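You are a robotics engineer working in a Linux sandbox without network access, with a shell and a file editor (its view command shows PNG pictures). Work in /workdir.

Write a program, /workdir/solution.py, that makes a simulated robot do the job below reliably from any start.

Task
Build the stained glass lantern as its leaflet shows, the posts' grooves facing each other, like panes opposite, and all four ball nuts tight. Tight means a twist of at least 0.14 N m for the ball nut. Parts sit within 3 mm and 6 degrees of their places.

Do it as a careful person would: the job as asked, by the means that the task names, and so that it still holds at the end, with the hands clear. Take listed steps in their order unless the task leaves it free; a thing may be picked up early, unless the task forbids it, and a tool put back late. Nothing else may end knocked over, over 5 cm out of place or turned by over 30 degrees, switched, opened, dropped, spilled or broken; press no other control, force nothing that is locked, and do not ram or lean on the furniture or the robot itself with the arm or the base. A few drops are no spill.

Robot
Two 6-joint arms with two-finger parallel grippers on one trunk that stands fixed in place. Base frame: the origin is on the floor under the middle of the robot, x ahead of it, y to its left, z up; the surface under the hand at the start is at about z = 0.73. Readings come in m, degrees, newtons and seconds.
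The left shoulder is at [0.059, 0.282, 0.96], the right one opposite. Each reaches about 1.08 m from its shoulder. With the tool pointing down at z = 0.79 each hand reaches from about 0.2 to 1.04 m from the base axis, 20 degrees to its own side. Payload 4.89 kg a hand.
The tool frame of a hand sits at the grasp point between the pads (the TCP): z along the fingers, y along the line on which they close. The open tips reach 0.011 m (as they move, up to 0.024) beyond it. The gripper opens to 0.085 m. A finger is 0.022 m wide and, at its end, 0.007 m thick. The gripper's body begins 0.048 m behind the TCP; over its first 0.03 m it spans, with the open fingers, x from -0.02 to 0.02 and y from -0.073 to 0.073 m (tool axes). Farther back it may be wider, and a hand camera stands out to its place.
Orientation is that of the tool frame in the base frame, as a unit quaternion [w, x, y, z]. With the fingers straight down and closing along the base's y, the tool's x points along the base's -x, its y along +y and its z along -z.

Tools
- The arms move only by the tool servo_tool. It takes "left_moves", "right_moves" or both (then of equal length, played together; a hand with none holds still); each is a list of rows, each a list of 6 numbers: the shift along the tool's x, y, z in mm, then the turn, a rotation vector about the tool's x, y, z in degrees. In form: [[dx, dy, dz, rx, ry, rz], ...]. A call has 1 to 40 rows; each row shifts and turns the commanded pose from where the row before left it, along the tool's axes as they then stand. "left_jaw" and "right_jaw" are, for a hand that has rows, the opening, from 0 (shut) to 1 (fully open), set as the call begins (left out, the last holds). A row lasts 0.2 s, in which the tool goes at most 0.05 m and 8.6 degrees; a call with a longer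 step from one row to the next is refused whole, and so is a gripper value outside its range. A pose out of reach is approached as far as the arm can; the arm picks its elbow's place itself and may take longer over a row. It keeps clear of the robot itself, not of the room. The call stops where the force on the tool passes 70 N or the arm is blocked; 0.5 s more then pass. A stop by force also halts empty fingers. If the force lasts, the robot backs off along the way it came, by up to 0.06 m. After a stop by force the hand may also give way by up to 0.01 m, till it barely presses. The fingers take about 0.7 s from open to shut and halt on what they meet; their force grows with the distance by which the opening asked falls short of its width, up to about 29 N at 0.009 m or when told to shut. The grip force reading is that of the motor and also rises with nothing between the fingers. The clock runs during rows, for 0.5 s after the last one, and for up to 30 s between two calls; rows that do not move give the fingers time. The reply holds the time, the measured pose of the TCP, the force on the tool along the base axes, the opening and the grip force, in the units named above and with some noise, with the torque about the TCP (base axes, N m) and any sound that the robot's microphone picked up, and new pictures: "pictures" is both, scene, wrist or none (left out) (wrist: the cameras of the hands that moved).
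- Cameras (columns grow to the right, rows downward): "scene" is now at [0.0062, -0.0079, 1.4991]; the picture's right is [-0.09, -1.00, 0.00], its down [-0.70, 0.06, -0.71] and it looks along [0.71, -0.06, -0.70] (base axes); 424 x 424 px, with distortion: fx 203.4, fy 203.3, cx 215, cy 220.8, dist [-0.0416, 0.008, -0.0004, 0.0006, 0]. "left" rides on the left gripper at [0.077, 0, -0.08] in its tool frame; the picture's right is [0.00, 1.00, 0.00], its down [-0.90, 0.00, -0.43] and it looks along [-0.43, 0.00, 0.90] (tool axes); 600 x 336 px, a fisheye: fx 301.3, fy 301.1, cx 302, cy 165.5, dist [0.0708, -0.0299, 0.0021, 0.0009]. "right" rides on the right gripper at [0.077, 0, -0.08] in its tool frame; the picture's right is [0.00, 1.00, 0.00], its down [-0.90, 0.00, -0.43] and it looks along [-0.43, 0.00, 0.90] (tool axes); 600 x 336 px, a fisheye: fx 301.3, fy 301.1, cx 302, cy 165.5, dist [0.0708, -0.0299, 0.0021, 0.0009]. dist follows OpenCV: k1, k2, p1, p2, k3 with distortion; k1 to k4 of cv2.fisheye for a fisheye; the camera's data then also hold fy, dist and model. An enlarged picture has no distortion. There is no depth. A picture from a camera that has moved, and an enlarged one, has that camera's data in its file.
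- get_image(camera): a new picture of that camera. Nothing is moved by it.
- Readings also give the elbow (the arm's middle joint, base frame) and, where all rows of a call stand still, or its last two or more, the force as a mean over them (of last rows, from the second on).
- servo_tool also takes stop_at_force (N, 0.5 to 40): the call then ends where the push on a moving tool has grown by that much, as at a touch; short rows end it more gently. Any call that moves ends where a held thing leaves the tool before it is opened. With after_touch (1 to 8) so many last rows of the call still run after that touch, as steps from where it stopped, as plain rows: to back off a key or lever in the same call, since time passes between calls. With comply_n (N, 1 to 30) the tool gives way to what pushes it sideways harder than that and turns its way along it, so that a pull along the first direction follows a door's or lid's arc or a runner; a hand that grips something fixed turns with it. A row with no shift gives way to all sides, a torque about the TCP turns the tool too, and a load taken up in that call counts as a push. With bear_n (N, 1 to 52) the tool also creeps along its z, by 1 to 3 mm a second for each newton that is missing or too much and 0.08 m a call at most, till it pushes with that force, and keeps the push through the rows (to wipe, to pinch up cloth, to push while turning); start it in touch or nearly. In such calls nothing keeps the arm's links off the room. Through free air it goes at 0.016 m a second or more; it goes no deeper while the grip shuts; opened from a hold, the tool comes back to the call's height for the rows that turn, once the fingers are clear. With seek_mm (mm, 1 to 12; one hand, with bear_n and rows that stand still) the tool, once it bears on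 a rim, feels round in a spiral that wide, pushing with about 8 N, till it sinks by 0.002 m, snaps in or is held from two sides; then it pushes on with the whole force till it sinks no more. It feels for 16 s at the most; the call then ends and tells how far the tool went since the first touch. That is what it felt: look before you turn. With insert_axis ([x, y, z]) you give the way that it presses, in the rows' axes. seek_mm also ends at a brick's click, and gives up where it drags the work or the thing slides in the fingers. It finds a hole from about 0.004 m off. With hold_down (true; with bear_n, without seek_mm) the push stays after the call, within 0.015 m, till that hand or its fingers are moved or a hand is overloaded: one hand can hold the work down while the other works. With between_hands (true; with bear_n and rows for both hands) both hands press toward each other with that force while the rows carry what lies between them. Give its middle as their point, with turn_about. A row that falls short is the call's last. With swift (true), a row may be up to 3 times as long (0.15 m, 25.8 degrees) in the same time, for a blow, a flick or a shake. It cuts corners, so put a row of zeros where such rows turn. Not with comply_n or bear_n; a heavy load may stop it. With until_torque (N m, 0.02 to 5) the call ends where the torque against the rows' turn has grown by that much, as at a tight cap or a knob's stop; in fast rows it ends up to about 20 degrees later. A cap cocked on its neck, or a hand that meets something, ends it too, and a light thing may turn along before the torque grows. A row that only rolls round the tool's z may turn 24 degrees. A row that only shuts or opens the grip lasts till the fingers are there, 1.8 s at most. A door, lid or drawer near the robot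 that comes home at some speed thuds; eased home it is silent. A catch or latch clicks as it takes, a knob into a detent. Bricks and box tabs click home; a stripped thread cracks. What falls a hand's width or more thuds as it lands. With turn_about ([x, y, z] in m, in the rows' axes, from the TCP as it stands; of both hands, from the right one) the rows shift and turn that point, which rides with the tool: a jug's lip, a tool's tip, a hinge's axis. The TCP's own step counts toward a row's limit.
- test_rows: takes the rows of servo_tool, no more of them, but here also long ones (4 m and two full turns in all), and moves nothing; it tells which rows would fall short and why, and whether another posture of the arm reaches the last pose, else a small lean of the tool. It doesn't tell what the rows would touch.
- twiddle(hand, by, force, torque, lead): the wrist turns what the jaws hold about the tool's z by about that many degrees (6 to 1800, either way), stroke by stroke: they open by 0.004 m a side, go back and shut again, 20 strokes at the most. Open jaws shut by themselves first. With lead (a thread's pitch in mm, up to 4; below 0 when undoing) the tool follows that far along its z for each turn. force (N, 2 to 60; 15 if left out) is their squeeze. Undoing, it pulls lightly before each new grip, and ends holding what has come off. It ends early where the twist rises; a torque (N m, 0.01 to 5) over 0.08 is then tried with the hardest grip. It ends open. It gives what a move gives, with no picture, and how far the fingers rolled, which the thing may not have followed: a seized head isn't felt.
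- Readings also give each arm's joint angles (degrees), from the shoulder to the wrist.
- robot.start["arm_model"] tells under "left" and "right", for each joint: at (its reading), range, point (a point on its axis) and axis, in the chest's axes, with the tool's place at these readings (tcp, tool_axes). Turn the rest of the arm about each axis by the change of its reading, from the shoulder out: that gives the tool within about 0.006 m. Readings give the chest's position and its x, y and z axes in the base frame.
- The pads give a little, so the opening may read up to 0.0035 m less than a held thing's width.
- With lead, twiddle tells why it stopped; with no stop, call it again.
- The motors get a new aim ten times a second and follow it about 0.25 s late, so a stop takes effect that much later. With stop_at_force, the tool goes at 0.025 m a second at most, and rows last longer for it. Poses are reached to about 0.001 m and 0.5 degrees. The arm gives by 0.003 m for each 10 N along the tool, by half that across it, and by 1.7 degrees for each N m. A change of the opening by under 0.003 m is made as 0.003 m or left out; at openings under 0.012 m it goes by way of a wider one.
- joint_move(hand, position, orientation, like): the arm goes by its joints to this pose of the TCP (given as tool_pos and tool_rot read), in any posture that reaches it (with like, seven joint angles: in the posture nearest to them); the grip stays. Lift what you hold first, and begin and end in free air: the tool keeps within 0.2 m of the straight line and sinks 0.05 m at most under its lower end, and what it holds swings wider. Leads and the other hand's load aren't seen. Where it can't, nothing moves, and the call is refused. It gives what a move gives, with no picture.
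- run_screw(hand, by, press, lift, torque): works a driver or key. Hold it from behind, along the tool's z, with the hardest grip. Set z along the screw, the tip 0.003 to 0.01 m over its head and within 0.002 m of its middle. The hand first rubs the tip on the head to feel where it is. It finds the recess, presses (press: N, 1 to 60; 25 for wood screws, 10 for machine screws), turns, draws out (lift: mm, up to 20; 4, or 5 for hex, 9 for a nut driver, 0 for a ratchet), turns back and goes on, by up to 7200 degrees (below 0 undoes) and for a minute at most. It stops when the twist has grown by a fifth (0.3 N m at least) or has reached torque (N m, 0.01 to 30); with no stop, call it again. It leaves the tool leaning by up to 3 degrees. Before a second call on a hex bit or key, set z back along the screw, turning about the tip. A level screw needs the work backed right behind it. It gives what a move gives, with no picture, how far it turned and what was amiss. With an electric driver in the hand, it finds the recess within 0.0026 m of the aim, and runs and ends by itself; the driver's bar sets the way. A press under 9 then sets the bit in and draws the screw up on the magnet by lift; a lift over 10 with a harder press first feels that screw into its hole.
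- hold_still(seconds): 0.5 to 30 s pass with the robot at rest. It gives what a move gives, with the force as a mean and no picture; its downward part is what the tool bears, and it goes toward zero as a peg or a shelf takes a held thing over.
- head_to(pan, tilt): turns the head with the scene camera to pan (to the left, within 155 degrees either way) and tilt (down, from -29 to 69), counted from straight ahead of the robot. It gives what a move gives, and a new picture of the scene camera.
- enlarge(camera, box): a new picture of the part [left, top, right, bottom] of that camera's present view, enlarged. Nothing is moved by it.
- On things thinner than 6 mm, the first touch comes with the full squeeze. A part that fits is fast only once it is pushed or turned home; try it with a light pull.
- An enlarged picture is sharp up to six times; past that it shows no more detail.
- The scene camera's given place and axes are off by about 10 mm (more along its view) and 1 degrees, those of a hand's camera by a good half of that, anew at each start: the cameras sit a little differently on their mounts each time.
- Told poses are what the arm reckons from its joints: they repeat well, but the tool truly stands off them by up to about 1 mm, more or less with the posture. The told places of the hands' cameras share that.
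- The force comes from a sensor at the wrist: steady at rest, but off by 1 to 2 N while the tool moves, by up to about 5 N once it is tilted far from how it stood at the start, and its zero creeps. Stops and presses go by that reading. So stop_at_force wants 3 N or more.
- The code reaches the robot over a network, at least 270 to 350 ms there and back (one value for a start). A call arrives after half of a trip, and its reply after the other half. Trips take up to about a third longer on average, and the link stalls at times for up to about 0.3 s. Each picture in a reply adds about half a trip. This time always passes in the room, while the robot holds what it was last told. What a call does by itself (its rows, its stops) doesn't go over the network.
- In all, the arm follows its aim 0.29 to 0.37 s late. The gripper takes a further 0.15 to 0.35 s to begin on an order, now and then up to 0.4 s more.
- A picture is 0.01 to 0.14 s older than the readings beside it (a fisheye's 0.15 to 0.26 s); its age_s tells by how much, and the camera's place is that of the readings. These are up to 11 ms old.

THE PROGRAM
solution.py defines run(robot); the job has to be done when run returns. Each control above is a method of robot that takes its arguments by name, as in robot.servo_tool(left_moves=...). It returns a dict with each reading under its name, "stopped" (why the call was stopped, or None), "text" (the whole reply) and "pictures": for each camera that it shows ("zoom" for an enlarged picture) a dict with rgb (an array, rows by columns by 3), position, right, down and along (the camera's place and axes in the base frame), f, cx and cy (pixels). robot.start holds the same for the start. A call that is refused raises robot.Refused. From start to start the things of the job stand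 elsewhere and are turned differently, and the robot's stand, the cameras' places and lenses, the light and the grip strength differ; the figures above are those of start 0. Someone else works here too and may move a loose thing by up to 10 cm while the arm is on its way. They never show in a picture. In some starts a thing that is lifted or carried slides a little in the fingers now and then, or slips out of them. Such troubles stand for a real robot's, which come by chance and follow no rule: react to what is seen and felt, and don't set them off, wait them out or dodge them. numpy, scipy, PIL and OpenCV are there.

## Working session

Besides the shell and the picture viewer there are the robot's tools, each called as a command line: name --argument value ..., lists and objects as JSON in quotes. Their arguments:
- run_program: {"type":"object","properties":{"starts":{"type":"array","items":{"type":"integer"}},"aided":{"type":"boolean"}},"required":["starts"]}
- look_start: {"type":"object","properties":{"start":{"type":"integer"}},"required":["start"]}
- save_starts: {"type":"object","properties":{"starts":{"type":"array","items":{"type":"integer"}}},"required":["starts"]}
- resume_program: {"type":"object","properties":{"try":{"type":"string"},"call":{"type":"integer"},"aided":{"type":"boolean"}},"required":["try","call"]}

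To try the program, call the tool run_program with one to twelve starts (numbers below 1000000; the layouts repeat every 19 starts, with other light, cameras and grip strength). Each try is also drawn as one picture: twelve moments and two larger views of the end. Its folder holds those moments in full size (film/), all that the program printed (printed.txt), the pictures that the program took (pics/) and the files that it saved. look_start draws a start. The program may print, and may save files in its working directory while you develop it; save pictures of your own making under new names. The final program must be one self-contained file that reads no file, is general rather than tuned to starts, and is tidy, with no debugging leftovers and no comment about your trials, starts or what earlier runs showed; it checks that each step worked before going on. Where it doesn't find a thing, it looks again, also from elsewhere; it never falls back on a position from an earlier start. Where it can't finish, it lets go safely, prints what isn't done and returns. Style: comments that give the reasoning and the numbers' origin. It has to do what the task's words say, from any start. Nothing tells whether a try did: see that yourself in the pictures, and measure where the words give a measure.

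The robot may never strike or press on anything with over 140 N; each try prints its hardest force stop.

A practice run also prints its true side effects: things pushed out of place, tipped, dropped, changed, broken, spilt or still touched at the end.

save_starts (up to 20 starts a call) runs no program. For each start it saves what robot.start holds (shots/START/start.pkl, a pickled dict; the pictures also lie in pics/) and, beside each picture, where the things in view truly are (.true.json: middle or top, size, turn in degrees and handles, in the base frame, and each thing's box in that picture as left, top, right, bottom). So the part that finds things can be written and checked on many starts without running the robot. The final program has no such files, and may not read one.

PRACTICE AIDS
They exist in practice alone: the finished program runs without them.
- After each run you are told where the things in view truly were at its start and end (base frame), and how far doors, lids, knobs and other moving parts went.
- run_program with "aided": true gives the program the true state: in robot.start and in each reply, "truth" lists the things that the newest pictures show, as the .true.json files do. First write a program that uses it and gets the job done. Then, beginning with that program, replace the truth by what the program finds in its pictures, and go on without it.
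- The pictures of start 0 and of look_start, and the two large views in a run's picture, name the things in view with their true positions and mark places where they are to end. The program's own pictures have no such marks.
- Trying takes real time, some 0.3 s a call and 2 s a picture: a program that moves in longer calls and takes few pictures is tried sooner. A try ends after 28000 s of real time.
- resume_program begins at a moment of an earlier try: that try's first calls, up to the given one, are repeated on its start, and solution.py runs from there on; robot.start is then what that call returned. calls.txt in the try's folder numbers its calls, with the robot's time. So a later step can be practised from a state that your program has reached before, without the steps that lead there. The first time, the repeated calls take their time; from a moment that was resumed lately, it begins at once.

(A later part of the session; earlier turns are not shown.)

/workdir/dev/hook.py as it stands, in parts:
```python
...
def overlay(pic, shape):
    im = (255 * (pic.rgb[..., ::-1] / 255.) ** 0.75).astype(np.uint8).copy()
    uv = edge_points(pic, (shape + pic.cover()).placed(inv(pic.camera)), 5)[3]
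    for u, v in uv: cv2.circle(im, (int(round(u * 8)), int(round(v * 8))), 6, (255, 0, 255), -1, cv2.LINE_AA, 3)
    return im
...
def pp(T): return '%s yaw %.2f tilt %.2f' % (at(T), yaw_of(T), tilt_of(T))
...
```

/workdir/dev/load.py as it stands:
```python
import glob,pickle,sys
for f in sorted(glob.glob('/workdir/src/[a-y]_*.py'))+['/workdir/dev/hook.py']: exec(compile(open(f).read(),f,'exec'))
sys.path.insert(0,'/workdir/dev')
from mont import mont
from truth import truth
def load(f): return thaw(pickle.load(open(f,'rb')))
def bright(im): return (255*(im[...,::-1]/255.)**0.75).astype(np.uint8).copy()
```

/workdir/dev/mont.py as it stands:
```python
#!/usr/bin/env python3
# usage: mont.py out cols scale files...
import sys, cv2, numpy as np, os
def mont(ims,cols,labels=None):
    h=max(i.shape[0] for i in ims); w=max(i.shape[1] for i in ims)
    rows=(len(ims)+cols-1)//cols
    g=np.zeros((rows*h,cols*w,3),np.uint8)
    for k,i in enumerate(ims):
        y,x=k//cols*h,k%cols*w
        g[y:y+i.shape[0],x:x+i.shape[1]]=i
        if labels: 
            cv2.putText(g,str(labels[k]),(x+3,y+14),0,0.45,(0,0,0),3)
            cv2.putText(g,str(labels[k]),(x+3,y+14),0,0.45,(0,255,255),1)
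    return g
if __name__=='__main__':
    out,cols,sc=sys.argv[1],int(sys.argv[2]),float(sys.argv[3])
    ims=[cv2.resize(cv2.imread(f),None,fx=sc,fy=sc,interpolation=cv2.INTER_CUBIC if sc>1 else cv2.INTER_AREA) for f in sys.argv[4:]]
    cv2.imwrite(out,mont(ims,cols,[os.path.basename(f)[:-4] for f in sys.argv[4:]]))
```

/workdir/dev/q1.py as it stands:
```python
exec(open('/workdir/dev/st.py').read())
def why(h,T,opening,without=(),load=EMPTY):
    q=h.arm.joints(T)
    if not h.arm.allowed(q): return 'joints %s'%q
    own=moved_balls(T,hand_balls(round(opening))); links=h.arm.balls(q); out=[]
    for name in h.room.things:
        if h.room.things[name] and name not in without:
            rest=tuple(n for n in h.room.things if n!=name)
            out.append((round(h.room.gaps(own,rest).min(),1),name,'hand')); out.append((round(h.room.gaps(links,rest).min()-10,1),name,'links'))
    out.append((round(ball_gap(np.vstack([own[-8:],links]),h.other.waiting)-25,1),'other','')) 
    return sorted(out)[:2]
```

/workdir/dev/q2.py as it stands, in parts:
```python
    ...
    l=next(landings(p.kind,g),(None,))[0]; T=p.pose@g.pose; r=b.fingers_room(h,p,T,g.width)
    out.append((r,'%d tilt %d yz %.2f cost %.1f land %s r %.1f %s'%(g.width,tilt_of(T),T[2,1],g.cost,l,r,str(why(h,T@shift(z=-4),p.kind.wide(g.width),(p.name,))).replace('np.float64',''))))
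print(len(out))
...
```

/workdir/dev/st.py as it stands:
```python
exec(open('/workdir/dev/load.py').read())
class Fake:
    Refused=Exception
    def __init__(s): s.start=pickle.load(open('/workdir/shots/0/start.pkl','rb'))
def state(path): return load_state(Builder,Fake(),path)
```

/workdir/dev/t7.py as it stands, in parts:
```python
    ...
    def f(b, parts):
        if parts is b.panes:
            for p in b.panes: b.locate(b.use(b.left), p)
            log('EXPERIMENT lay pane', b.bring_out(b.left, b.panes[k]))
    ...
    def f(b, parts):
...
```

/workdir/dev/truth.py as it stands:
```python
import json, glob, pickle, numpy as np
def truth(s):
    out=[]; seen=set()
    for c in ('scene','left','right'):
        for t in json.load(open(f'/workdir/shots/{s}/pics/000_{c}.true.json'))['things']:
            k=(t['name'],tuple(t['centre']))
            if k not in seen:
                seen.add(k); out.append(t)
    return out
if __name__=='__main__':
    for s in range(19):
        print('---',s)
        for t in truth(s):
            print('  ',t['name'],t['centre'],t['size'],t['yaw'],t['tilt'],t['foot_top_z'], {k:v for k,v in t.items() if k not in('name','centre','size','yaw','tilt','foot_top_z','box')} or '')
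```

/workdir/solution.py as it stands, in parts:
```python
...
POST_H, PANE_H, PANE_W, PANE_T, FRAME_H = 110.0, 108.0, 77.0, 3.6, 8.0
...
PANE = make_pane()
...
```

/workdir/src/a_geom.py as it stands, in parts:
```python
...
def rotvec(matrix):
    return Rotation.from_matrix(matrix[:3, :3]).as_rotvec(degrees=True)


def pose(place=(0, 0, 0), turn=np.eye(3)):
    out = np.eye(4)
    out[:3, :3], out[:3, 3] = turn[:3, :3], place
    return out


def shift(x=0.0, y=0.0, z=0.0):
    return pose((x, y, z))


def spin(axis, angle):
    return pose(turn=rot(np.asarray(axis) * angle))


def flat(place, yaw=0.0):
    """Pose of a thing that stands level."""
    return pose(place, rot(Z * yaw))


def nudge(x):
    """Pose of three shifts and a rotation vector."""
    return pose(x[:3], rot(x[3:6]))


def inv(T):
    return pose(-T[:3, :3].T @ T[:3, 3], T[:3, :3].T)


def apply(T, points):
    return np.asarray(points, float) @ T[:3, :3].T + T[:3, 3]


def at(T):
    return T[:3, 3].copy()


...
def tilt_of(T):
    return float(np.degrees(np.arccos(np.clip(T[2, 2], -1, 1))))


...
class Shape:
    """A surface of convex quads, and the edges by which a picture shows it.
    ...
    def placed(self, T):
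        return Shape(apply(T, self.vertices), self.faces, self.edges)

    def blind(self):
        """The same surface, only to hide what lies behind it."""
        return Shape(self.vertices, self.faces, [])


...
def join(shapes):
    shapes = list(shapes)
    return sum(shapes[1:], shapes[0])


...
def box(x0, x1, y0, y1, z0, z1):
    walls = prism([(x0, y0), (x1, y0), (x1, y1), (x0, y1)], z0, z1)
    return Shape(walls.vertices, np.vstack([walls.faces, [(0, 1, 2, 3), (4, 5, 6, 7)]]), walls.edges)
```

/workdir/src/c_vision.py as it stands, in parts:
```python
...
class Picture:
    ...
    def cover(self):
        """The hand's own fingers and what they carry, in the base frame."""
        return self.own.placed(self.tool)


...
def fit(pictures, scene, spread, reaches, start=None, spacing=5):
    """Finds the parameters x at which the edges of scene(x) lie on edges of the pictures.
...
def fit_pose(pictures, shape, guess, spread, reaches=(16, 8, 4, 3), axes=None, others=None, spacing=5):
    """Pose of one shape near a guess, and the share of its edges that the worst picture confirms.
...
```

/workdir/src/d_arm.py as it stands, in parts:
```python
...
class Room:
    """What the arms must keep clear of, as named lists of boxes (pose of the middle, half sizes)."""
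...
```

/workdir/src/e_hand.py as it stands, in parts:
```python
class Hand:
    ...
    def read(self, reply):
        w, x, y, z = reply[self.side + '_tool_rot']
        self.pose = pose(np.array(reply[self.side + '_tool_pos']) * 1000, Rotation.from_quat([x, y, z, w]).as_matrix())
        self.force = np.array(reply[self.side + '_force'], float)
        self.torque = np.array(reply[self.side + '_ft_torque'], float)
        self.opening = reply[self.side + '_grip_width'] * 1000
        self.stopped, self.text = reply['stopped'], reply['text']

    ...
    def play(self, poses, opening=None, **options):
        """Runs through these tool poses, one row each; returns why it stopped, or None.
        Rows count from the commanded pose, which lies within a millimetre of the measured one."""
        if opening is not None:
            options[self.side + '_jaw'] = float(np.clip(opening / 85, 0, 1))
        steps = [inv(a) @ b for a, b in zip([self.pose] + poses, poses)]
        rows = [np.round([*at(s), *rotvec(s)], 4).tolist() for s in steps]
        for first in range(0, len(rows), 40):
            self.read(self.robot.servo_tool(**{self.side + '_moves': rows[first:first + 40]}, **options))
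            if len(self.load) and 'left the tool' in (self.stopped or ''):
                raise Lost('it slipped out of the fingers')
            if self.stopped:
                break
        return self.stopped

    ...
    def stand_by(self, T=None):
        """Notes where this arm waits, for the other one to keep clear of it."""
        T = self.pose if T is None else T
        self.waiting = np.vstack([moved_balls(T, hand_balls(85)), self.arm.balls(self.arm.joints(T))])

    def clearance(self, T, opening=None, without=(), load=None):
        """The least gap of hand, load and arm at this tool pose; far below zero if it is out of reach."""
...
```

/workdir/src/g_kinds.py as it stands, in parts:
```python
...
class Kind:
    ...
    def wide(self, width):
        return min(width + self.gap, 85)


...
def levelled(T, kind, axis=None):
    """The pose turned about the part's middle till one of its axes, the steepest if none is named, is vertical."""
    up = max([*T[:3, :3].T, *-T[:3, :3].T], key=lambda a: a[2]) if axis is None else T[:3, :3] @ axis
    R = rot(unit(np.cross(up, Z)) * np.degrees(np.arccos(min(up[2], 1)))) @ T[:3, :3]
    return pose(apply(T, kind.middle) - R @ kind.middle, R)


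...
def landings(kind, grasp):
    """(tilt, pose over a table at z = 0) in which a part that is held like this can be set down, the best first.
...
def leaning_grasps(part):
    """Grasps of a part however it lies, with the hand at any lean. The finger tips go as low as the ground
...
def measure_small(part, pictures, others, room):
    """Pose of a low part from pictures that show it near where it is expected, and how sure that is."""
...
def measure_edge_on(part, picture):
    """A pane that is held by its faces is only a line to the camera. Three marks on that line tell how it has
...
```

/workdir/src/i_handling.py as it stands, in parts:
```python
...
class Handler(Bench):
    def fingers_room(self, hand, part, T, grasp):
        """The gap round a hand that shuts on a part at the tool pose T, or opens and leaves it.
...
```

View /tmp/a.png

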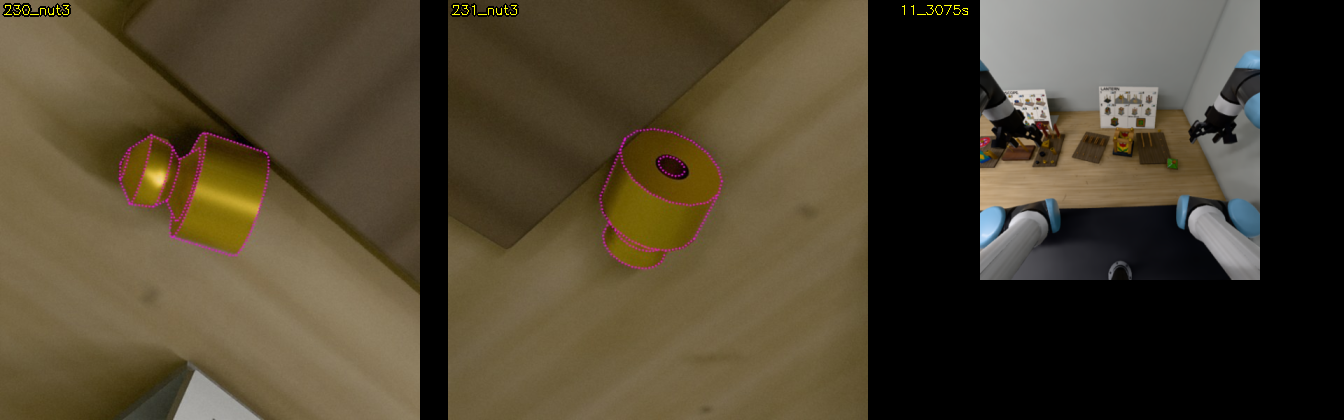

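```bash
cd /workdir; cat > dev/q10.py <<'E'
exec(open('/workdir/dev/q1.py').read())
b=state('runs/020_start66/state/nut4.pkl'); p=b.nuts[2]
for h in (b.left,b.right): h.pose=h.parking; h.stand_by()
for h in (b.right,b.left):
  out=[]
  for g in leaning_grasps(p):
    tilt,T=next(landings(p.kind,g),(None,None)); W=p.pose@g.pose
    out.append((round(b.fingers_room(h,p,W,g),1),h.side,g.width,str(tilt),'%.0f'%tilt_of(W),str(W[:3,2].round(1)),str(W[:3,0].round(1)),'%.1f'%g.spare,round(h.clearance(shift(z=40)@W,g.width,(p.name,))),why(h,W@shift(z=-min(g.spare,4)),p.kind.wide(g.width),(p.name,))))
  for o in sorted(out,reverse=True)[:12]: print(*o)
E
python3 dev/q10.py | sed 's/np.float64//g' | cut -c1-150
```

```text
1.4 right 25 90 147 [ 0.5  0.2 -0.8] [0.8 0.3 0.5] 1.5 16 [((1.4), 'tray', 'hand'), ((11.7), 'table', 'hand')]
1.4 right 25 90 147 [ 0.5  0.2 -0.8] [-0.8 -0.3 -0.5] 1.5 16 [((1.4), 'tray', 'hand'), ((11.7), 'table', 'hand')]
1.3 right 25 90 158 [ 0.3  0.1 -0.9] [-0.9 -0.4 -0.4] 1.5 28 [((1.5), 'tray', 'hand'), ((11.9), 'table', 'hand')]
1.0 right 25 90 147 [ 0.5  0.2 -0.8] [0.8 0.3 0.5] 3.5 16 [((1.0), 'tray', 'hand'), ((11.4), 'table', 'hand')]
1.0 right 25 90 147 [ 0.5  0.2 -0.8] [-0.8 -0.3 -0.5] 3.5 16 [((1.0), 'tray', 'hand'), ((11.4), 'table', 'hand')]
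0.6 right 25 90 158 [ 0.3  0.1 -0.9] [-0.9 -0.4 -0.4] 3.5 28 [((1.3), 'tray', 'hand'), ((11.7), 'table', 'hand')]
0.3 right 25 90 169 [ 0.2  0.1 -1. ] [-0.9 -0.4 -0.2] 1.5 23 [((1.5), 'tray', 'hand'), ((11.8), 'table', 'hand')]
0.2 right 25 90 169 [ 0.2  0.1 -1. ] [-0.9 -0.4 -0.2] 3.5 22 [((1.4), 'tray', 'hand'), ((11.8), 'table', 'hand')]
0.1 right 20 32 169 [-0.1  0.2 -1. ] [-0.4  0.9  0.2] 3.5 0 [((0.1), 'leaflet 0', 'hand'), ((1.4), 'tray', 'hand')]
0.1 right 20 16 169 [-0.1  0.2 -1. ] [ 0.4 -0.9 -0.2] 3.5 0 [((0.1), 'leaflet 0', 'hand'), ((1.4), 'tray', 'hand')]
-0.1 right 20 32 169 [-0.1  0.2 -1. ] [-0.4  0.9  0.2] 1.5 0 [((-0.3), 'leaflet 0', 'hand'), ((1.4), 'tray', 'hand')]
-0.1 right 20 16 169 [-0.1  0.2 -1. ] [ 0.4 -0.9 -0.2] 1.5 0 [((-0.3), 'leaflet 0', 'hand'), ((1.4), 'tray', 'hand')]
-5.3 left 20 90 158 [ 0.4 -0.1 -0.9] [-0.3  0.9 -0.2] 3.2 -1000 [((-5.5), 'tray', 'hand'), ((1.4), 'nut 4', 'links')]
-5.3 left 20 32 158 [ 0.4 -0.1 -0.9] [ 0.3 -0.9  0.2] 3.2 -1000 [((-5.5), 'tray', 'hand'), ((1.4), 'nut 4', 'links')]
-9.3 left 20 90 158 [ 0.1 -0.3 -0.9] [-0.4  0.9 -0.4] 5.0 -8 [((-13.6), 'leaflet 0', 'hand'), ((-4.3), 'tray', 'hand')]
-9.3 left 20 90 158 [ 0.1 -0.3 -0.9] [ 0.4 -0.9  0.4] 5.0 -8 [((-13.6), 'leaflet 0', 'hand'), ((-4.3), 'tray', 'hand')]
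-9.4 left 20 90 158 [ 0.1 -0.3 -0.9] [-0.4  0.9 -0.4] 3.5 -8 [((-11.6), 'leaflet 0', 'hand'), ((1.3), 'tray', 'hand')]
-9.4 left 20 90 158 [ 0.1 -0.3 -0.9] [ 0.4 -0.9  0.4] 3.5 -8 [((-11.6), 'leaflet 0', 'hand'), ((1.3), 'tray', 'hand')]
-9.7 left 20 90 158 [ 0.1 -0.3 -0.9] [-0.4  0.9 -0.4] 1.5 -8 [((-11.4), 'leaflet 0', 'hand'), ((1.4), 'tray', 'hand')]
-9.7 left 20 90 158 [ 0.1 -0.3 -0.9] [ 0.4 -0.9  0.4] 1.5 -8 [((-11.4), 'leaflet 0', 'hand'), ((1.4), 'tray', 'hand')]
-11.2 left 20 90 156 [ 0.3 -0.3 -0.9] [-0.3  0.9 -0.4] 1.5 7 [((-11.2), 'nut 4', 'links'), ((-2.6), 'tray', 'hand')]
-11.2 left 20 90 156 [ 0.3 -0.3 -0.9] [ 0.3 -0.9  0.4] 1.5 7 [((-11.2), 'nut 4', 'links'), ((-2.6), 'tray', 'hand')]
-11.5 left 20 90 156 [ 0.3 -0.3 -0.9] [-0.3  0.9 -0.4] 3.5 7 [((-11.5), 'nut 4', 'links'), ((-2.8), 'tray', 'hand')]
-11.5 left 20 90 156 [ 0.3 -0.3 -0.9] [ 0.3 -0.9  0.4] 3.5 7 [((-11.5), 'nut 4', 'links'), ((-2.8), 'tray', 'hand')]
```

```bash
cd /workdir; for s in 62 64; do awk '/EXPERIMENT/{c++} c>=1' runs/020_start$s/log.txt | grep -v "^ sink\|^ lantern\|^ aim\|^ sits\|twiddle\|^ held\|^ follow" | cut -c1-170 | head -24; echo; done; python3 dev/mont.py /tmp/a.png 4 0.6 $(ls runs/020_start62/ov/*pane2* | tail -2) $(ls runs/020_start64/ov/*pane4* | tail -2)
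```

```text
EXPERIMENT drop [745.38 115.83 896.59] yaw 2.49 tilt 1.33
TROUBLE pane 2 dropped for a test [746.4 118.4 999.9] yaw -177.48 tilt 178.49
##### pane 2
 spot pane 2 [788.01  73.3  738.  ] yaw 94.00 tilt 90.00
measure pane 2 [783.33  76.15 745.41] yaw 95.56 tilt 89.49 q 0.81 moved [-4.67  2.84  7.41] 1.1s
 shove #358 False [783.33  76.15 745.41] yaw 95.56 tilt 89.49 F [-0.1  0.7 -0.1] T [-70.  10. -10.] open 85.3 
measure pane 2 [784.58  76.34 745.27] yaw 95.98 tilt 90.48 q 0.79 moved [ 1.25  0.2  -0.14] 0.8s
 shove #363 False [784.58  76.34 745.27] yaw 95.98 tilt 90.48 F [0.2 0.4 1.5] T [-80.  40.  20.] open 85.3 
TROUBLE pane 2 neither hand can get at the pane 2 [787.   72.9 918.7] yaw -174.85 tilt 165.83
##### pane 3
measure pane 3 [787.35 166.5  739.44] yaw 5.29 tilt 0.60 q 0.86 moved [ 0.37  0.57 -1.27] 0.3s
 short -0.6 (3.6, 0, 4) False
 close_on #373 pane 3 tool [784.9 164.7 843. ] yaw 4.24 tilt 179.05 held [ 0.34  0.   -0.33] F [ 0.1 -1.7  0.4] T [-330.  -20.  120.] open 4.5 
== state pane 3 call 394
##### pane 4
measure pane 4 [791.17 121.8  736.84] yaw 5.35 tilt 2.67 q 0.84 moved [ 0.15  0.45 -1.66] 0.4s
 short -0.1 (3.6, 0, 4) False
 close_on #407 pane 4 tool [788.7 126.5 840.3] yaw -174.70 tilt 176.66 held [-0.49  0.   -0.25] F [ 0.7 -2.   0.8] T [-310.  110.  -10.] open 4.5 
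== state pane 4 call 436
##### pane 2
measure pane 2 [783.4   75.91 744.64] yaw 95.79 tilt 89.58 q 0.87 moved [-1.18 -0.43 -0.63] 0.8s
 shove #442 False [783.4   75.91 744.64] yaw 95.79 tilt 89.58 F [0.9 0.6 1.2] T [-50. 170.  10.] open 84.8 
measure pane 2 [784.14  77.05 745.18] yaw 95.63 tilt 89.28 q 0.84 moved [0.74 1.14 0.54] 0.8s
 shove #447 False [784.14  77.05 745.18] yaw 95.63 tilt 89.28 F [0.1 0.5 1.6] T [-110.   50.    0.] open 85.3 

EXPERIMENT drop [690.32   5.35 947.  ] yaw -51.44 tilt 0.33
TROUBLE pane 4 dropped for a test [ 690.2    6.2 1050.6] yaw 128.05 tilt 179.35
##### pane 4
 spot pane 4 [680.47  23.98 738.  ] yaw -94.00 tilt 90.00
measure pane 4 [573.78  29.9  753.25] yaw 87.31 tilt 90.07 q 0.89 moved [-106.69    5.92   15.25] 0.7s
 shove #447 True [636.92  24.76 753.12] yaw -92.69 tilt 89.93 F [-0.8  0.2 -0.5] T [ -10. -110.    0.] open 0.0 
measure pane 4 [636.92  24.76 753.12] yaw -92.69 tilt 89.93 q 0.00 moved [0. 0. 0.] 0.2s
measure pane 4 [636.92  24.76 753.12] yaw -92.69 tilt 89.93 q 0.00 moved [0. 0. 0.] 0.2s
 spot pane 4 [682.85  21.57 738.  ] yaw -94.00 tilt 90.00
measure pane 4 [573.83  29.9  752.91] yaw 87.72 tilt 90.86 q 0.90 moved [-109.02    8.33   14.91] 0.7s
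 shove #468 True [528.67  29.9  752.91] yaw 87.72 tilt 90.86 F [-0.7 -0.2 -0.3] T [  50. -110.    0.] open 0.0 
measure pane 4 [528.67  29.9  752.91] yaw 87.72 tilt 90.86 q 0.00 moved [0. 0. 0.] 0.2s
measure pane 4 [528.67  29.9  752.91] yaw 87.72 tilt 90.86 q 0.00 moved [0. 0. 0.] 0.2s
 spot pane 4 [682.47  21.51 738.  ] yaw -94.00 tilt 90.00
measure pane 4 [573.7   29.62 753.27] yaw 87.61 tilt 90.62 q 0.76 moved [-108.77    8.11   15.27] 0.8s
 shove #489 True [529.02  29.62 753.27] yaw 87.61 tilt 90.62 F [-0.7  0.  -0.5] T [  20. -100.  -10.] open 0.0 
measure pane 4 [529.02  29.62 753.27] yaw 87.61 tilt 90.62 q 0.00 moved [0. 0. 0.] 0.2s
measure pane 4 [529.02  29.62 753.27] yaw 87.61 tilt 90.62 q 0.00 moved [0. 0. 0.] 0.2s
 spot pane 4 [680.82  21.25 738.  ] yaw -94.00 tilt 90.00
measure pane 4 [573.86  30.02 753.42] yaw 87.65 tilt 90.80 q 0.88 moved [-106.96    8.77   15.42] 0.8s
 shove #510 True [528.64  30.02 753.42] yaw 87.65 tilt 90.80 F [-0.7  0.1 -0.5] T [   0. -110.   10.] open 0.0 
measure pane 4 [528.64  30.02 753.42] yaw 87.65 tilt 90.80 q 0.00 moved [0. 0. 0.] 0.2s
measure pane 4 [528.64  30.02 753.42] yaw 87.65 tilt 90.80 q 0.00 moved [0. 0. 0.] 0.2s
 spot pane 4 [682.44  21.59 738.  ] yaw -94.00 tilt 90.00
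```

View /tmp/a.png

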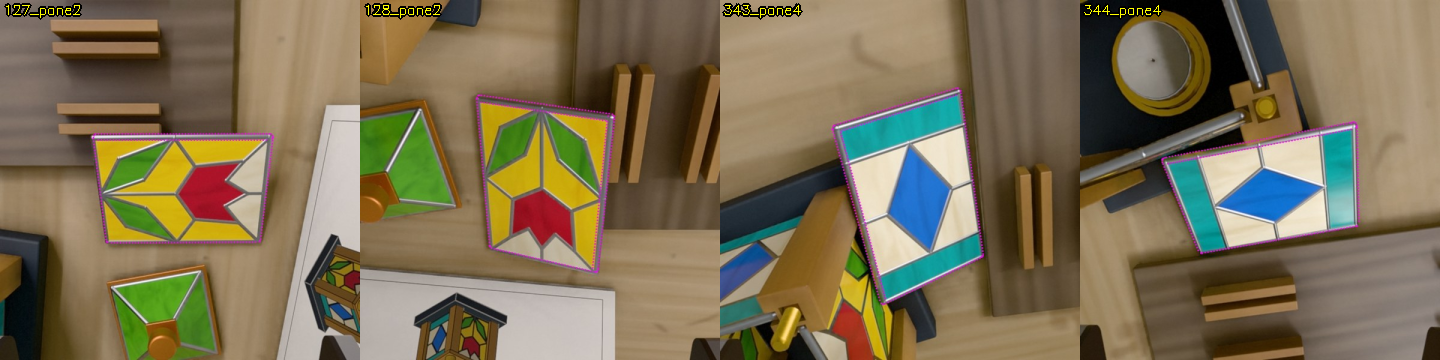

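```bash
cd /workdir; for d in runs/01[3-9]_* runs/020_*; do [ -f $d/log.txt ] && awk -v d=$d '/close_on #/{c=$0} /^ aim #/{a=1} /close_on #/{a=0} /TROUBLE.*(slipped|fingers are empty)/{split(c,x,"tool"); split(x[2],y,"yaw"); print substr(d,6), substr(x[1],10), y[1], "aimed=" a, "->", $0}' $d/log.txt; done | sed 's/TROUBLE//; s/it slipped out of the fingers/SLIP/; s/  */ /g' | cut -c1-150
```

```text
016_start0 #54 dish [539. -66. 756.3] aimed=0 -> dish SLIP [620.6 -49.4 950.4] yaw 154.12 tilt 179.64
016_start2 #216 post 3 [496.2 114.7 846.7] aimed=0 -> post 3 SLIP [ 496.6 15.9 1050.6] yaw 67.41 tilt 179.77
018_start19 #183 post 2 [604.1 176.1 847. ] aimed=0 -> post 2 SLIP [605.2 174. 998.3] yaw 93.08 tilt 179.89
018_start19 #251 post 3 [607.2 132.4 847.1] aimed=0 -> post 3 SLIP [606.8 132.6 887.3] yaw 93.08 tilt 179.64
018_start24 #471 frame [ 738.6 -206.7 776.4] aimed=0 -> frame SLIP [ 738.1 -207. 944.1] yaw -90.32 tilt 179.38
018_start29 #54 dish [ 706.5 -263.1 766.6] aimed=0 -> dish SLIP [ 706.3 -263.2 795.9] yaw 122.87 tilt 179.59
018_start29 #447 pane 4 [731.6 132. 844.1] aimed=0 -> pane 4 SLIP [731.3 132.1 884.1] yaw 175.30 tilt 179.74
018_start33 #577 nut 2 [329.8 -42.7 757.1] aimed=1 -> nut 2 the fingers are empty [ 590.8 -169.2 930.4] yaw 179.43 tilt 179.59
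018_start33 #794 nut 4 [332.3 -42.1 756.3] aimed=1 -> nut 4 the fingers are empty [ 674.6 -167.3 921.6] yaw -117.75 tilt 177.93
018_start33 #1087 nut 4 [ 690.1 -171.5 909.9] aimed=0 -> nut 4 SLIP [ 689.8 -171.9 946.9] yaw 117.53 tilt 165.70
019_start40 #861 pane 1 [372.5 43.4 744.3] aimed=0 -> pane 1 SLIP [372.4 43.6 770. ] yaw 110.11 tilt 179.54
019_start44 #699 nut 3 [ 465.2 -366.1 757.2] aimed=0 -> nut 3 SLIP [ 454.6 -333.2 794.7] yaw -150.72 tilt 147.81
019_start44 #964 roof [ 679.2 -459.1 799.1] aimed=0 -> roof SLIP [ 549. -235.3 829. ] yaw 126.86 tilt 165.26
020_start58 #460 pane 3 [742.3 204. 842.1] aimed=0 -> pane 3 SLIP [742.2 204. 881.9] yaw 9.18 tilt 179.08
020_start59 #377 pane 1 [ 287.1 -158.6 744.5] aimed=0 -> pane 1 SLIP [ 466.1 10.9 1053.8] yaw -119.83 tilt 116.08
020_start66 #530 pane 3 [698. 185.1 755.3] aimed=0 -> pane 3 SLIP [697.9 185.2 792.5] yaw 161.70 tilt 179.54
020_start66 #868 pane 4 [611.8 105.2 851.2] aimed=0 -> pane 4 the fingers are empty [611.9 105.5 891.3] yaw 163.43 tilt 179.17
```

```bash
cd /workdir; f(){ grep -v "^ lantern\|^ sits\|twiddle\|^ follow\|^ short" | cut -c1-150; }; echo 66 post; awk '/##### post 3/{c++} c==1' runs/020_start66/log.txt | f | head -20;  echo 66 pane; awk '/##### pane 4/{c++} c>=1' runs/020_start66/log.txt | f | head -14;  echo 58; awk '/##### pane 4/{c++} c>=1' runs/020_start58/log.txt | f | grep -v "^ sink\|^ aim" | head -32
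```

```text
66 post
##### post 3
measure post 3 [502.08 179.84 740.4 ] yaw -106.31 tilt 0.13 q 0.67 moved [-6.22  1.09  0.4 ] 0.1s
 close_on #283 post 3 tool [502.2 182.1 845.8] yaw -106.26 tilt 179.59 held [0.91 0.   0.32] F [0.6 0.7 0.6] T [-100.   90.   20.] open 20.2 
 held post 3 q 0.79 [-0.92  0.08  0.03] [-0.18  0.11 -0.04] open 20.2
 held post 3 q 0.78 [-0.03 -0.01 -0.07] [-0.   -0.01  0.05] open 20.2
 held post 3 q 0.77 [ 0.13 -0.01 -0.51] [ 0.05 -0.21 -0.09] open 20.2
 aim #292 [ -0.33   0.06 135.14] [ 0.1   0.18 -0.09] F [0.3 0.9 0.1] T [-150.   30.   10.] open 20.2 
 sink #303 to 122.0 [  0.33  -0.14 120.84] [ 0.03  0.09 -0.09] F [ 0.1  1.  -0.6] T [-170.   20.    0.] open 20.2 
 sink #308 to 5.0 [-0.65  0.2  22.84] [0.01 0.25 0.  ] F [-0.2  7.   3.3] T [80. 90. 20.] open 20.2 STOP
TROUBLE post 3 the post 3 sticks on its way down [ 533.4   12.2 1000.4] yaw -101.03 tilt 179.59
66 pane
##### pane 4
measure pane 4 [614.3  106.55 739.37] yaw -16.13 tilt 1.09 q 0.79 moved [ 0.42  2.71 -1.31] 0.3s
 close_on #543 pane 4 tool [615.8 103.9 842.6] yaw 163.44 tilt 178.94 held [ 0.2   0.   -0.66] F [-0.5 -1.5  0.2] T [-370.  130.   40.] open 4.3 
 held pane 4 q 0.41 [-13.71   0.12   3.88] [ 0.14 -5.4  -0.44] open 4.3
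 held pane 4 q 0.27 [16.13 -0.35 -5.12] [-0.05  6.12  0.58] open 4.3
 aim #551 [  0.65   0.67 120.05] [ 0.22 -0.05 -0.18] F [1.9 0.8 5.1] T [-100.  130.   20.] open 4.3 
 sink #562 to 104.0 [  0.23   0.29 112.15] [ 0.22 -0.05 -0.07] F [1.3 0.8 0.5] T [-220. -120.   30.] open 4.3 STOP
 sink #574 to 104.0 [ -0.99   1.22 112.64] [ 0.2   0.18 -0.07] F [0.4 0.9 0.2] T [-150.   30.   30.] open 4.3 STOP
 sink #581 to 104.0 [  0.2   -0.71 111.95] [ 0.21  0.07 -0.07] F [1.  1.1 0.1] T [-170.  -40.   40.] open 4.3 STOP
 held pane 4 q 0.16 [ 7.53 -0.6   2.72] [0.04 9.8  0.93] open 4.3
 aim #587 [  0.66  -0.87 117.22] [-0.28  0.15 -0.26] F [ 0.2  0.6 -0.4] T [-90.  20.  20.] open 4.3 
 sink #594 to 104.0 [  0.66   0.85 112.33] [ 0.1  -0.16 -0.16] F [1.  0.6 0.3] T [-110.  120.   30.] open 4.3 STOP
 sink #597 to 104.0 [ -0.93  -0.46 112.83] [ 0.1  -0.16 -0.16] F [0.5 0.  0.7] T [-40.  40.  10.] open 4.3 STOP
 sink #609 to 104.0 [  0.51  -1.19 112.43] [ 0.09 -0.05 -0.16] F [0.7 1.1 0.2] T [-200.   40.   40.] open 4.3 STOP
58
##### pane 4
measure pane 4 [496.78  75.34 729.73] yaw -159.85 tilt 89.49 q 0.94 moved [  37.48 -103.19  -18.  ] 1.0s
 shove #516 True [528.63  43.5  729.73] yaw -159.85 tilt 89.49 F [ 0.8 -0.1 -0.6] T [ 30. 100. -10.] open 0.0 
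measure pane 4 [524.39  49.24 729.89] yaw -152.07 tilt 89.12 q 0.89 moved [-4.24  5.74  0.16] 1.3s
 shove #526 True [512.74   5.76 729.89] yaw -152.07 tilt 89.12 F [ 0.4 -0.1 -1.3] T [10. 50. 10.] open 0.0 
measure pane 4 [522.01  11.8  729.32] yaw -147.17 tilt 89.41 q 0.90 moved [ 9.27  6.04 -0.56] 1.0s
 shove #536 True [553.89 -20.08 729.32] yaw -147.17 tilt 89.41 F [ 0.5  0.1 -1.2] T [-10.  60.   0.] open 0.0 
measure pane 4 [551.39 -13.49 729.19] yaw -143.03 tilt 89.38 q 0.92 moved [-2.5   6.59 -0.14] 0.9s
 shove #546 True [529.51 -51.38 729.19] yaw -143.03 tilt 89.38 F [ 0.5  0.  -0.5] T [ 0. 90.  0.] open 0.0 
measure pane 4 [547.67 -36.2  729.17] yaw -135.87 tilt 88.76 q 0.84 moved [18.16 15.19 -0.02] 1.0s
 shove #556 True [524.88 -75.66 729.17] yaw -135.87 tilt 88.76 F [ 0.  -0.2 -0.6] T [ 40. -10.   0.] open 0.0 
TROUBLE pane 4 the pane 4 does not come to lie well [518.9  17.7 786. ] yaw 149.98 tilt 179.84
##### pane 4
measure pane 4 [540.24 -59.55 731.94] yaw -127.90 tilt 90.33 q 0.83 moved [15.36 16.11  2.78] 0.9s
 close_on #568 pane 4 tool [496.8 -27.3 744.3] yaw -37.81 tilt 179.64 held [0.14 0.   0.34] F [0.6 0.1 0.5] T [-20. 110.  10.] open 77.2 
 held pane 4 q 0.86 [-1.03  1.16  1.67] [-0.11 -1.38  0.63] open 77.2
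 held pane 4 q 0.94 [ 0.75 -1.05 -2.32] [-0.24  0.87 -0.58] open 77.2
 close_on #578 pane 4 tool [ 483.    38.8 1093.8] yaw 150.71 tilt 153.81 held [-0.03  0.    0.08] F [0.8 0.  0.6] T [ 30.  70. -80.] open 4.3 
 held pane 4 q 0.53 [0.51 0.02 0.72] [0.02 0.67 0.07] open 4.3
 held pane 4 q 0.67 [ 0.21 -0.55 -0.12] [ 0.21 -0.03 -0.13] open 4.3
== state pane 4 call 601
##### frame
measure frame [ 733.15 -206.5   751.72] yaw 0.02 tilt 0.30 q 0.96 moved [ 1.15 -0.5  -3.28] 0.7s
 close_on #611 frame tool [ 778.2 -206.2  775.2] yaw -89.92 tilt 179.74 held [ 0.32  0.   -0.79] F [ 0.1 -0.3  0.5] T [ 30.  40. -10.] open 28.1 
 held frame q 0.93 [-0.46  0.18 -0.29] [-0.27 -0.13  0.07] open 28.1
 held frame q 0.95 [ 0.18  0.02 -0.05] [0.13 0.2  0.04] open 28.1
 held frame q 0.93 [-0.   -0.01 -0.01] [-0.   -0.01  0.03] open 28.1
== state frame call 637
##### nut 1
measure nut 1 [374.39  59.73 730.07] yaw -0.22 tilt 0.00 q 0.77 moved [-7.84  3.79 -0.82] 0.3s
 close_on #651 nut 1 tool [375.3  60.2 755.7] yaw 149.98 tilt 179.51 held [0.41 0.   0.15] F [0.  0.  0.5] T [-20.  10.  20.] open 19.7 
 held nut 1 q 0.76 [-0.98  0.06  0.4 ] [ 0.09 -0.17 -0.13] open 19.7
```

```bash
cd /workdir; ls runs/020_start66/ov/ | grep "pane4" | head -8 | tr '\n' ' '; python3 dev/mont.py /tmp/a.png 5 0.55 $(ls runs/020_start66/ov/*pane4* | head -7 | tail -5)
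```

```text
094_pane4.jpg 095_pane4.jpg 127_pane4.jpg 128_pane4.jpg 129_f_pane4.jpg 130_h_pane4.jpg 132_h_pane4.jpg 134_h_pane4.jpg 
```

View /tmp/a.png

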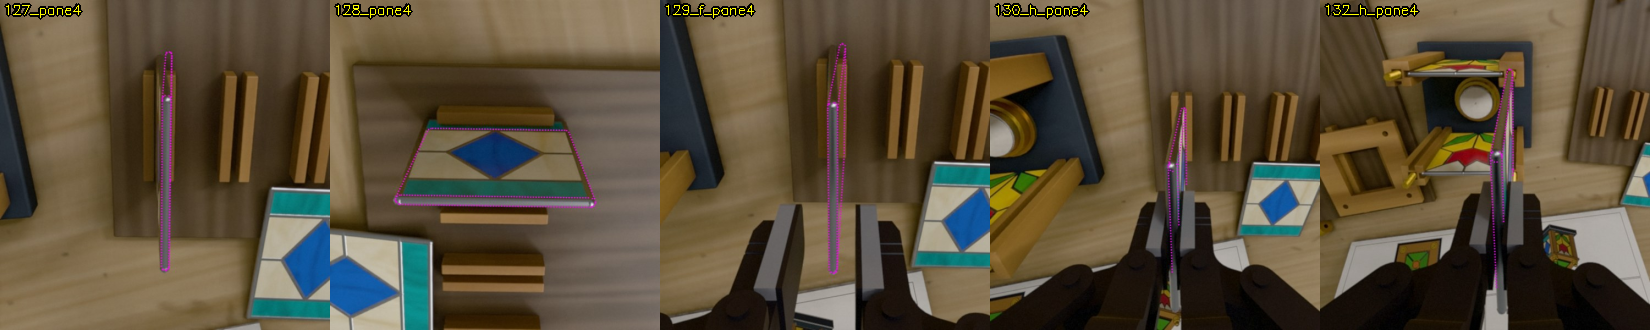

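```bash
cd /workdir; cat > dev/p20.py <<'E'
exec(open('/workdir/dev/load.py').read())
from multiprocessing import Pool
num=lambda f:int(f.split('/')[-1].split('_')[0])
def one(f):
    part,pic=load(f)
    if part.width!=PANE_T: return None
    H,q=measure_edge_on(part,pic); D=H@inv(part.taken); foot=at(H)-at(part.taken)
    return f,tuple(np.round(at(part.taken),3)),q,foot[0],foot[2],rotvec(D)[1]
if __name__=='__main__':
    with Pool(8) as pool: R=[r for r in pool.map(one,sorted(glob.glob('runs/01[89]_*/data/*_h_pane*')+glob.glob('runs/020_*/data/*_h_pane*'),key=lambda f:(f.split('/')[1],num(f)))) if r]
    import itertools
    G=[list(g) for k,g in itertools.groupby(R,key=lambda r:(r[0].split('/')[1],r[1]))]
    print(len(R),len(G),'q pct',np.percentile([r[2] for r in R],[2,5,10,25,50]))
    for g in G:
        if any(r[2]<0.3 or np.hypot(r[3],r[4])>3 for r in g): print(g[0][0][5:],' | '.join('q%.2f %.1f %.1f %.1f'%r[2:] for r in g[:5]))
E
python3 dev/p20.py
```

```text
185 91 q pct [0.12 0.13 0.16 0.28 0.43]
018_start19/data/091_h_pane3.pkl q0.14 0.2 -0.4 0.1 | q0.63 -0.0 -0.3 0.0
018_start19/data/099_h_pane4.pkl q0.50 0.1 -3.2 0.2 | q0.42 0.3 -3.0 0.4
018_start24/data/081_h_pane3.pkl q0.12 -1.6 -0.0 -0.8 | q0.62 -1.4 0.2 -0.6
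018_start29/data/083_h_pane2.pkl q0.29 0.4 0.0 0.5 | q0.16 -0.3 0.3 0.2
018_start29/data/091_h_pane3.pkl q0.19 0.0 0.0 -0.2 | q0.26 -0.0 0.2 -0.3
018_start30/data/093_h_pane4.pkl q0.28 -1.5 0.4 -0.6 | q0.47 -1.5 0.6 -0.8
018_start33/data/065_h_pane1.pkl q0.14 -0.8 0.1 -0.5 | q0.71 -0.6 0.2 -0.5
018_start33/data/089_h_pane4.pkl q0.16 1.2 0.6 0.3 | q0.64 1.5 0.4 0.7
018_start35/data/076_h_pane2.pkl q0.54 1.3 0.3 0.6 | q0.22 1.4 0.1 0.8
018_start35/data/092_h_pane4.pkl q0.42 -2.0 -0.3 -0.9 | q0.27 -0.5 -1.1 0.0
019_start38/data/096_h_pane4.pkl q0.19 -0.5 0.7 -0.1 | q0.76 0.1 0.3 0.1
019_start40/data/089_h_pane2.pkl q0.47 -0.2 0.4 -0.1 | q0.54 0.0 4.1 -0.4
019_start40/data/097_h_pane3.pkl q0.14 -8.6 2.6 -3.9 | q0.55 -0.3 -0.4 -0.5
019_start40/data/105_h_pane4.pkl q0.27 0.8 -0.8 -0.1 | q0.51 -0.3 -0.1 -0.4
019_start41/data/099_h_pane4.pkl q0.23 -0.9 -1.1 0.0 | q0.42 -0.7 -1.3 -0.2
019_start42/data/079_h_pane2.pkl q0.69 -0.1 -0.1 -0.1 | q0.16 -0.1 -0.3 -0.1
019_start46/data/108_h_pane3.pkl q0.28 -0.7 0.4 -0.6 | q0.71 -0.4 0.1 -0.3
019_start48/data/087_h_pane3.pkl q0.16 -1.9 0.9 -0.5 | q0.39 -1.2 -0.2 -0.6
019_start48/data/095_h_pane4.pkl q0.41 -0.6 0.6 0.1 | q0.26 -0.5 1.2 -0.1
019_start52/data/068_h_pane1.pkl q0.41 -0.3 -2.3 -0.4 | q0.21 0.1 -2.0 -0.2
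019_start52/data/076_h_pane2.pkl q0.25 -0.3 -0.5 -0.2 | q0.35 -0.0 -0.6 -0.1
019_start52/data/084_h_pane3.pkl q0.43 -0.8 -0.6 -0.3 | q0.28 -0.8 0.6 -0.4
019_start54/data/071_h_pane1.pkl q0.42 -1.8 -0.1 -0.7 | q0.24 -0.8 1.8 -0.5
019_start54/data/095_h_pane4.pkl q0.28 -1.3 -0.8 -0.7 | q0.33 -0.7 -1.2 -0.1
020_start46/data/099_h_pane2.pkl q0.33 -0.1 -0.6 -0.6 | q0.11 6.6 -3.9 2.7
020_start46/data/119_h_pane4.pkl q0.41 0.8 -0.2 0.2 | q0.18 0.5 -0.3 -0.2
020_start58/data/079_h_pane1.pkl q0.11 2.3 -1.3 0.8 | q0.61 -0.7 0.2 -0.1
020_start58/data/097_h_pane3.pkl q0.13 -1.0 0.4 -0.9 | q0.60 -0.7 -0.4 -0.6
020_start59/data/087_h_pane1.pkl q0.17 -8.1 12.9 -1.0 | q0.26 0.2 -1.2 0.5
020_start59/data/095_h_pane2.pkl q0.17 -6.7 2.0 -2.6 | q0.33 -0.3 1.3 0.1
020_start59/data/103_h_pane3.pkl q0.13 -13.1 2.2 -5.2 | q0.11 -8.6 -7.0 -5.2
020_start59/data/111_h_pane4.pkl q0.20 -12.4 2.2 -4.8 | q0.16 -11.8 3.8 -4.4
020_start62/data/068_h_pane1.pkl q0.27 1.9 -0.0 1.1 | q0.12 0.7 2.4 1.1
020_start62/data/090_h_pane4.pkl q0.23 1.1 -2.6 1.5 | q0.57 1.3 -2.7 1.3
020_start66/data/086_h_pane1.pkl q0.18 0.0 -0.3 -0.5 | q0.44 -0.7 0.1 -0.9
020_start66/data/094_h_pane2.pkl q0.27 1.0 0.0 0.7 | q0.34 0.1 0.3 0.1
020_start66/data/102_h_pane3.pkl q0.15 -0.5 -0.1 0.1
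020_start66/data/110_h_pane4.pkl q0.51 -13.7 3.9 -5.4 | q0.23 2.4 -1.2 0.7 | q0.17 -6.2 6.6 4.4 | q0.18 -6.4 6.5 4.3 | q0.10 -9.6 7.9 3.1
020_start66/data/142_h_pane3.pkl q0.46 -0.2 -1.2 -0.4 | q0.13 0.4 -0.5 0.1
020_start66/data/158_h_pane4.pkl q0.46 0.5 -2.1 -0.8 | q0.18 1.1 -0.5 -0.1
```

```bash
cd /workdir; cat > dev/p21.py <<'E'
exec(open('/workdir/dev/q1.py').read())
num=lambda f:int(f.split('/')[-1].split('_')[0])
b=state('runs/020_start66/state/pane2.pkl')
f=sorted(glob.glob('runs/020_start66/data/*_m_pane4*'),key=num)[1]
part,P,others=load(f)
T0=flat((614.3,106.55,740),-16.5)
def shape(x):
    L,a,c,h=np.array([27,2.5,9,15])+x[6:]
    return join(box(-L,L,y+s*a if s>0 else y-c,y+c if s>0 else y-a,0,h) for y in (44,88) for s in (-1,1)).placed(T0@nudge(x[:6]))
scene=lambda x:[(shape(x)+p.cover()+PANE.placed(T0).blind()).placed(inv(p.camera)) for p in P]
for h0 in (-3,3,8):
    x,q=fit(P,scene,(3,3,0.3,.1,.1,2,3,1,2,5),(16,8,4,3),start=[0]*9+[h0]); print(x,q)
cv2.imwrite('/tmp/a.png',np.hstack([overlay(p,shape(x)) for p in P]))
E
python3 dev/p21.py; cat > dev/p22.py <<'E'
exec(open('/workdir/dev/load.py').read())
num=lambda f:int(f.split('/')[-1].split('_')[0])
for d in ('020_start58','020_start59','019_start39','019_start40'):
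  n=0
  for f in sorted(glob.glob(f'runs/{d}/data/*_m_pane*'),key=num):
    D=load(f)
    if len(D)<4 or n>1: continue
    part,P,others,things=D; room=Room(); room.things=things; T,q=measure_small(part,P,others,room); n+=1
    L=levelled(T,part.kind); L=shift(z=P[0].hand.table-apply(L,PANE.vertices)[:,2].min())@L
    def shape(x): return Shape(PANE.vertices+np.c_[np.sign(PANE.vertices[:,0])*x[3],0*PANE.vertices[:,0],np.sign(PANE.vertices[:,2]-54)*x[4]],PANE.faces,PANE.edges).placed(shift(x[0],x[1])@L@spin(Y,x[2]))
    x,q2=fit(P,lambda x:[(shape(x)+p.cover()).placed(inv(p.camera)) for p in P],(2,2,2,1,1),(16,8,4,3))
    T3,q3=fit_pose(P,PANE,L,(2,2,0.05,0.05,0.05,2),(16,8,4,3),shift(*at(L)),others)
    print(d,'table %.1f'%P[0].hand.table,pp(T),'q%.2f'%q,'sizefit',x[3:],q2,'fixed z q%.2f'%q3)
E
python3 dev/p22.py
```

```text
[ 1.77 -2.06  0.05  0.09 -0.01  0.12  3.02 -2.5  -3.35  0.27] [0.76 0.87]
[ 2.13  0.78  0.02  0.04 -0.    0.14  3.06  0.52 -0.73  0.34] [0.53 0.64]
[ 2.19  0.79  0.03  0.05 -0.    0.14  3.06  0.52 -0.73  0.33] [0.53 0.65]
020_start58 table 730.7 [496.77  75.36 729.74] yaw -159.86 tilt 89.50 q0.95 sizefit [ 0.07 -0.9 ] [0.94 0.96] fixed z q0.87
020_start58 table 730.7 [524.39  49.21 729.82] yaw -152.04 tilt 89.22 q0.87 sizefit [-0.05 -0.91] [0.9  0.95] fixed z q0.82
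020_start59 table 730.2 [ 251.16 -197.97  730.94] yaw 138.75 tilt 89.85 q0.92 sizefit [-0.46 -0.13] [0.96 0.74] fixed z q0.81
020_start59 table 730.7 [503.38  31.75 758.75] yaw 164.60 tilt 96.72 q0.80 sizefit [1.56 1.08] [0.39 0.56] fixed z q0.42
019_start39 table 730.2 [497.55  73.07 729.41] yaw -159.18 tilt 89.01 q0.89 sizefit [ 0.1  -0.96] [0.94 0.97] fixed z q0.86
019_start39 table 730.2 [496.09  76.64 729.12] yaw -160.75 tilt 89.39 q0.92 sizefit [ 0.06 -1.  ] [0.93 0.95] fixed z q0.87
019_start40 table 731.7 [358.94  25.98 730.38] yaw -179.54 tilt 89.94 q0.89 sizefit [-0.78 -1.15] [0.87 0.83] fixed z q0.81
019_start40 table 731.7 [330.66  19.84 732.8 ] yaw -171.54 tilt 89.73 q0.93 sizefit [-0.75 -1.17] [0.92 0.82] fixed z q0.88
```

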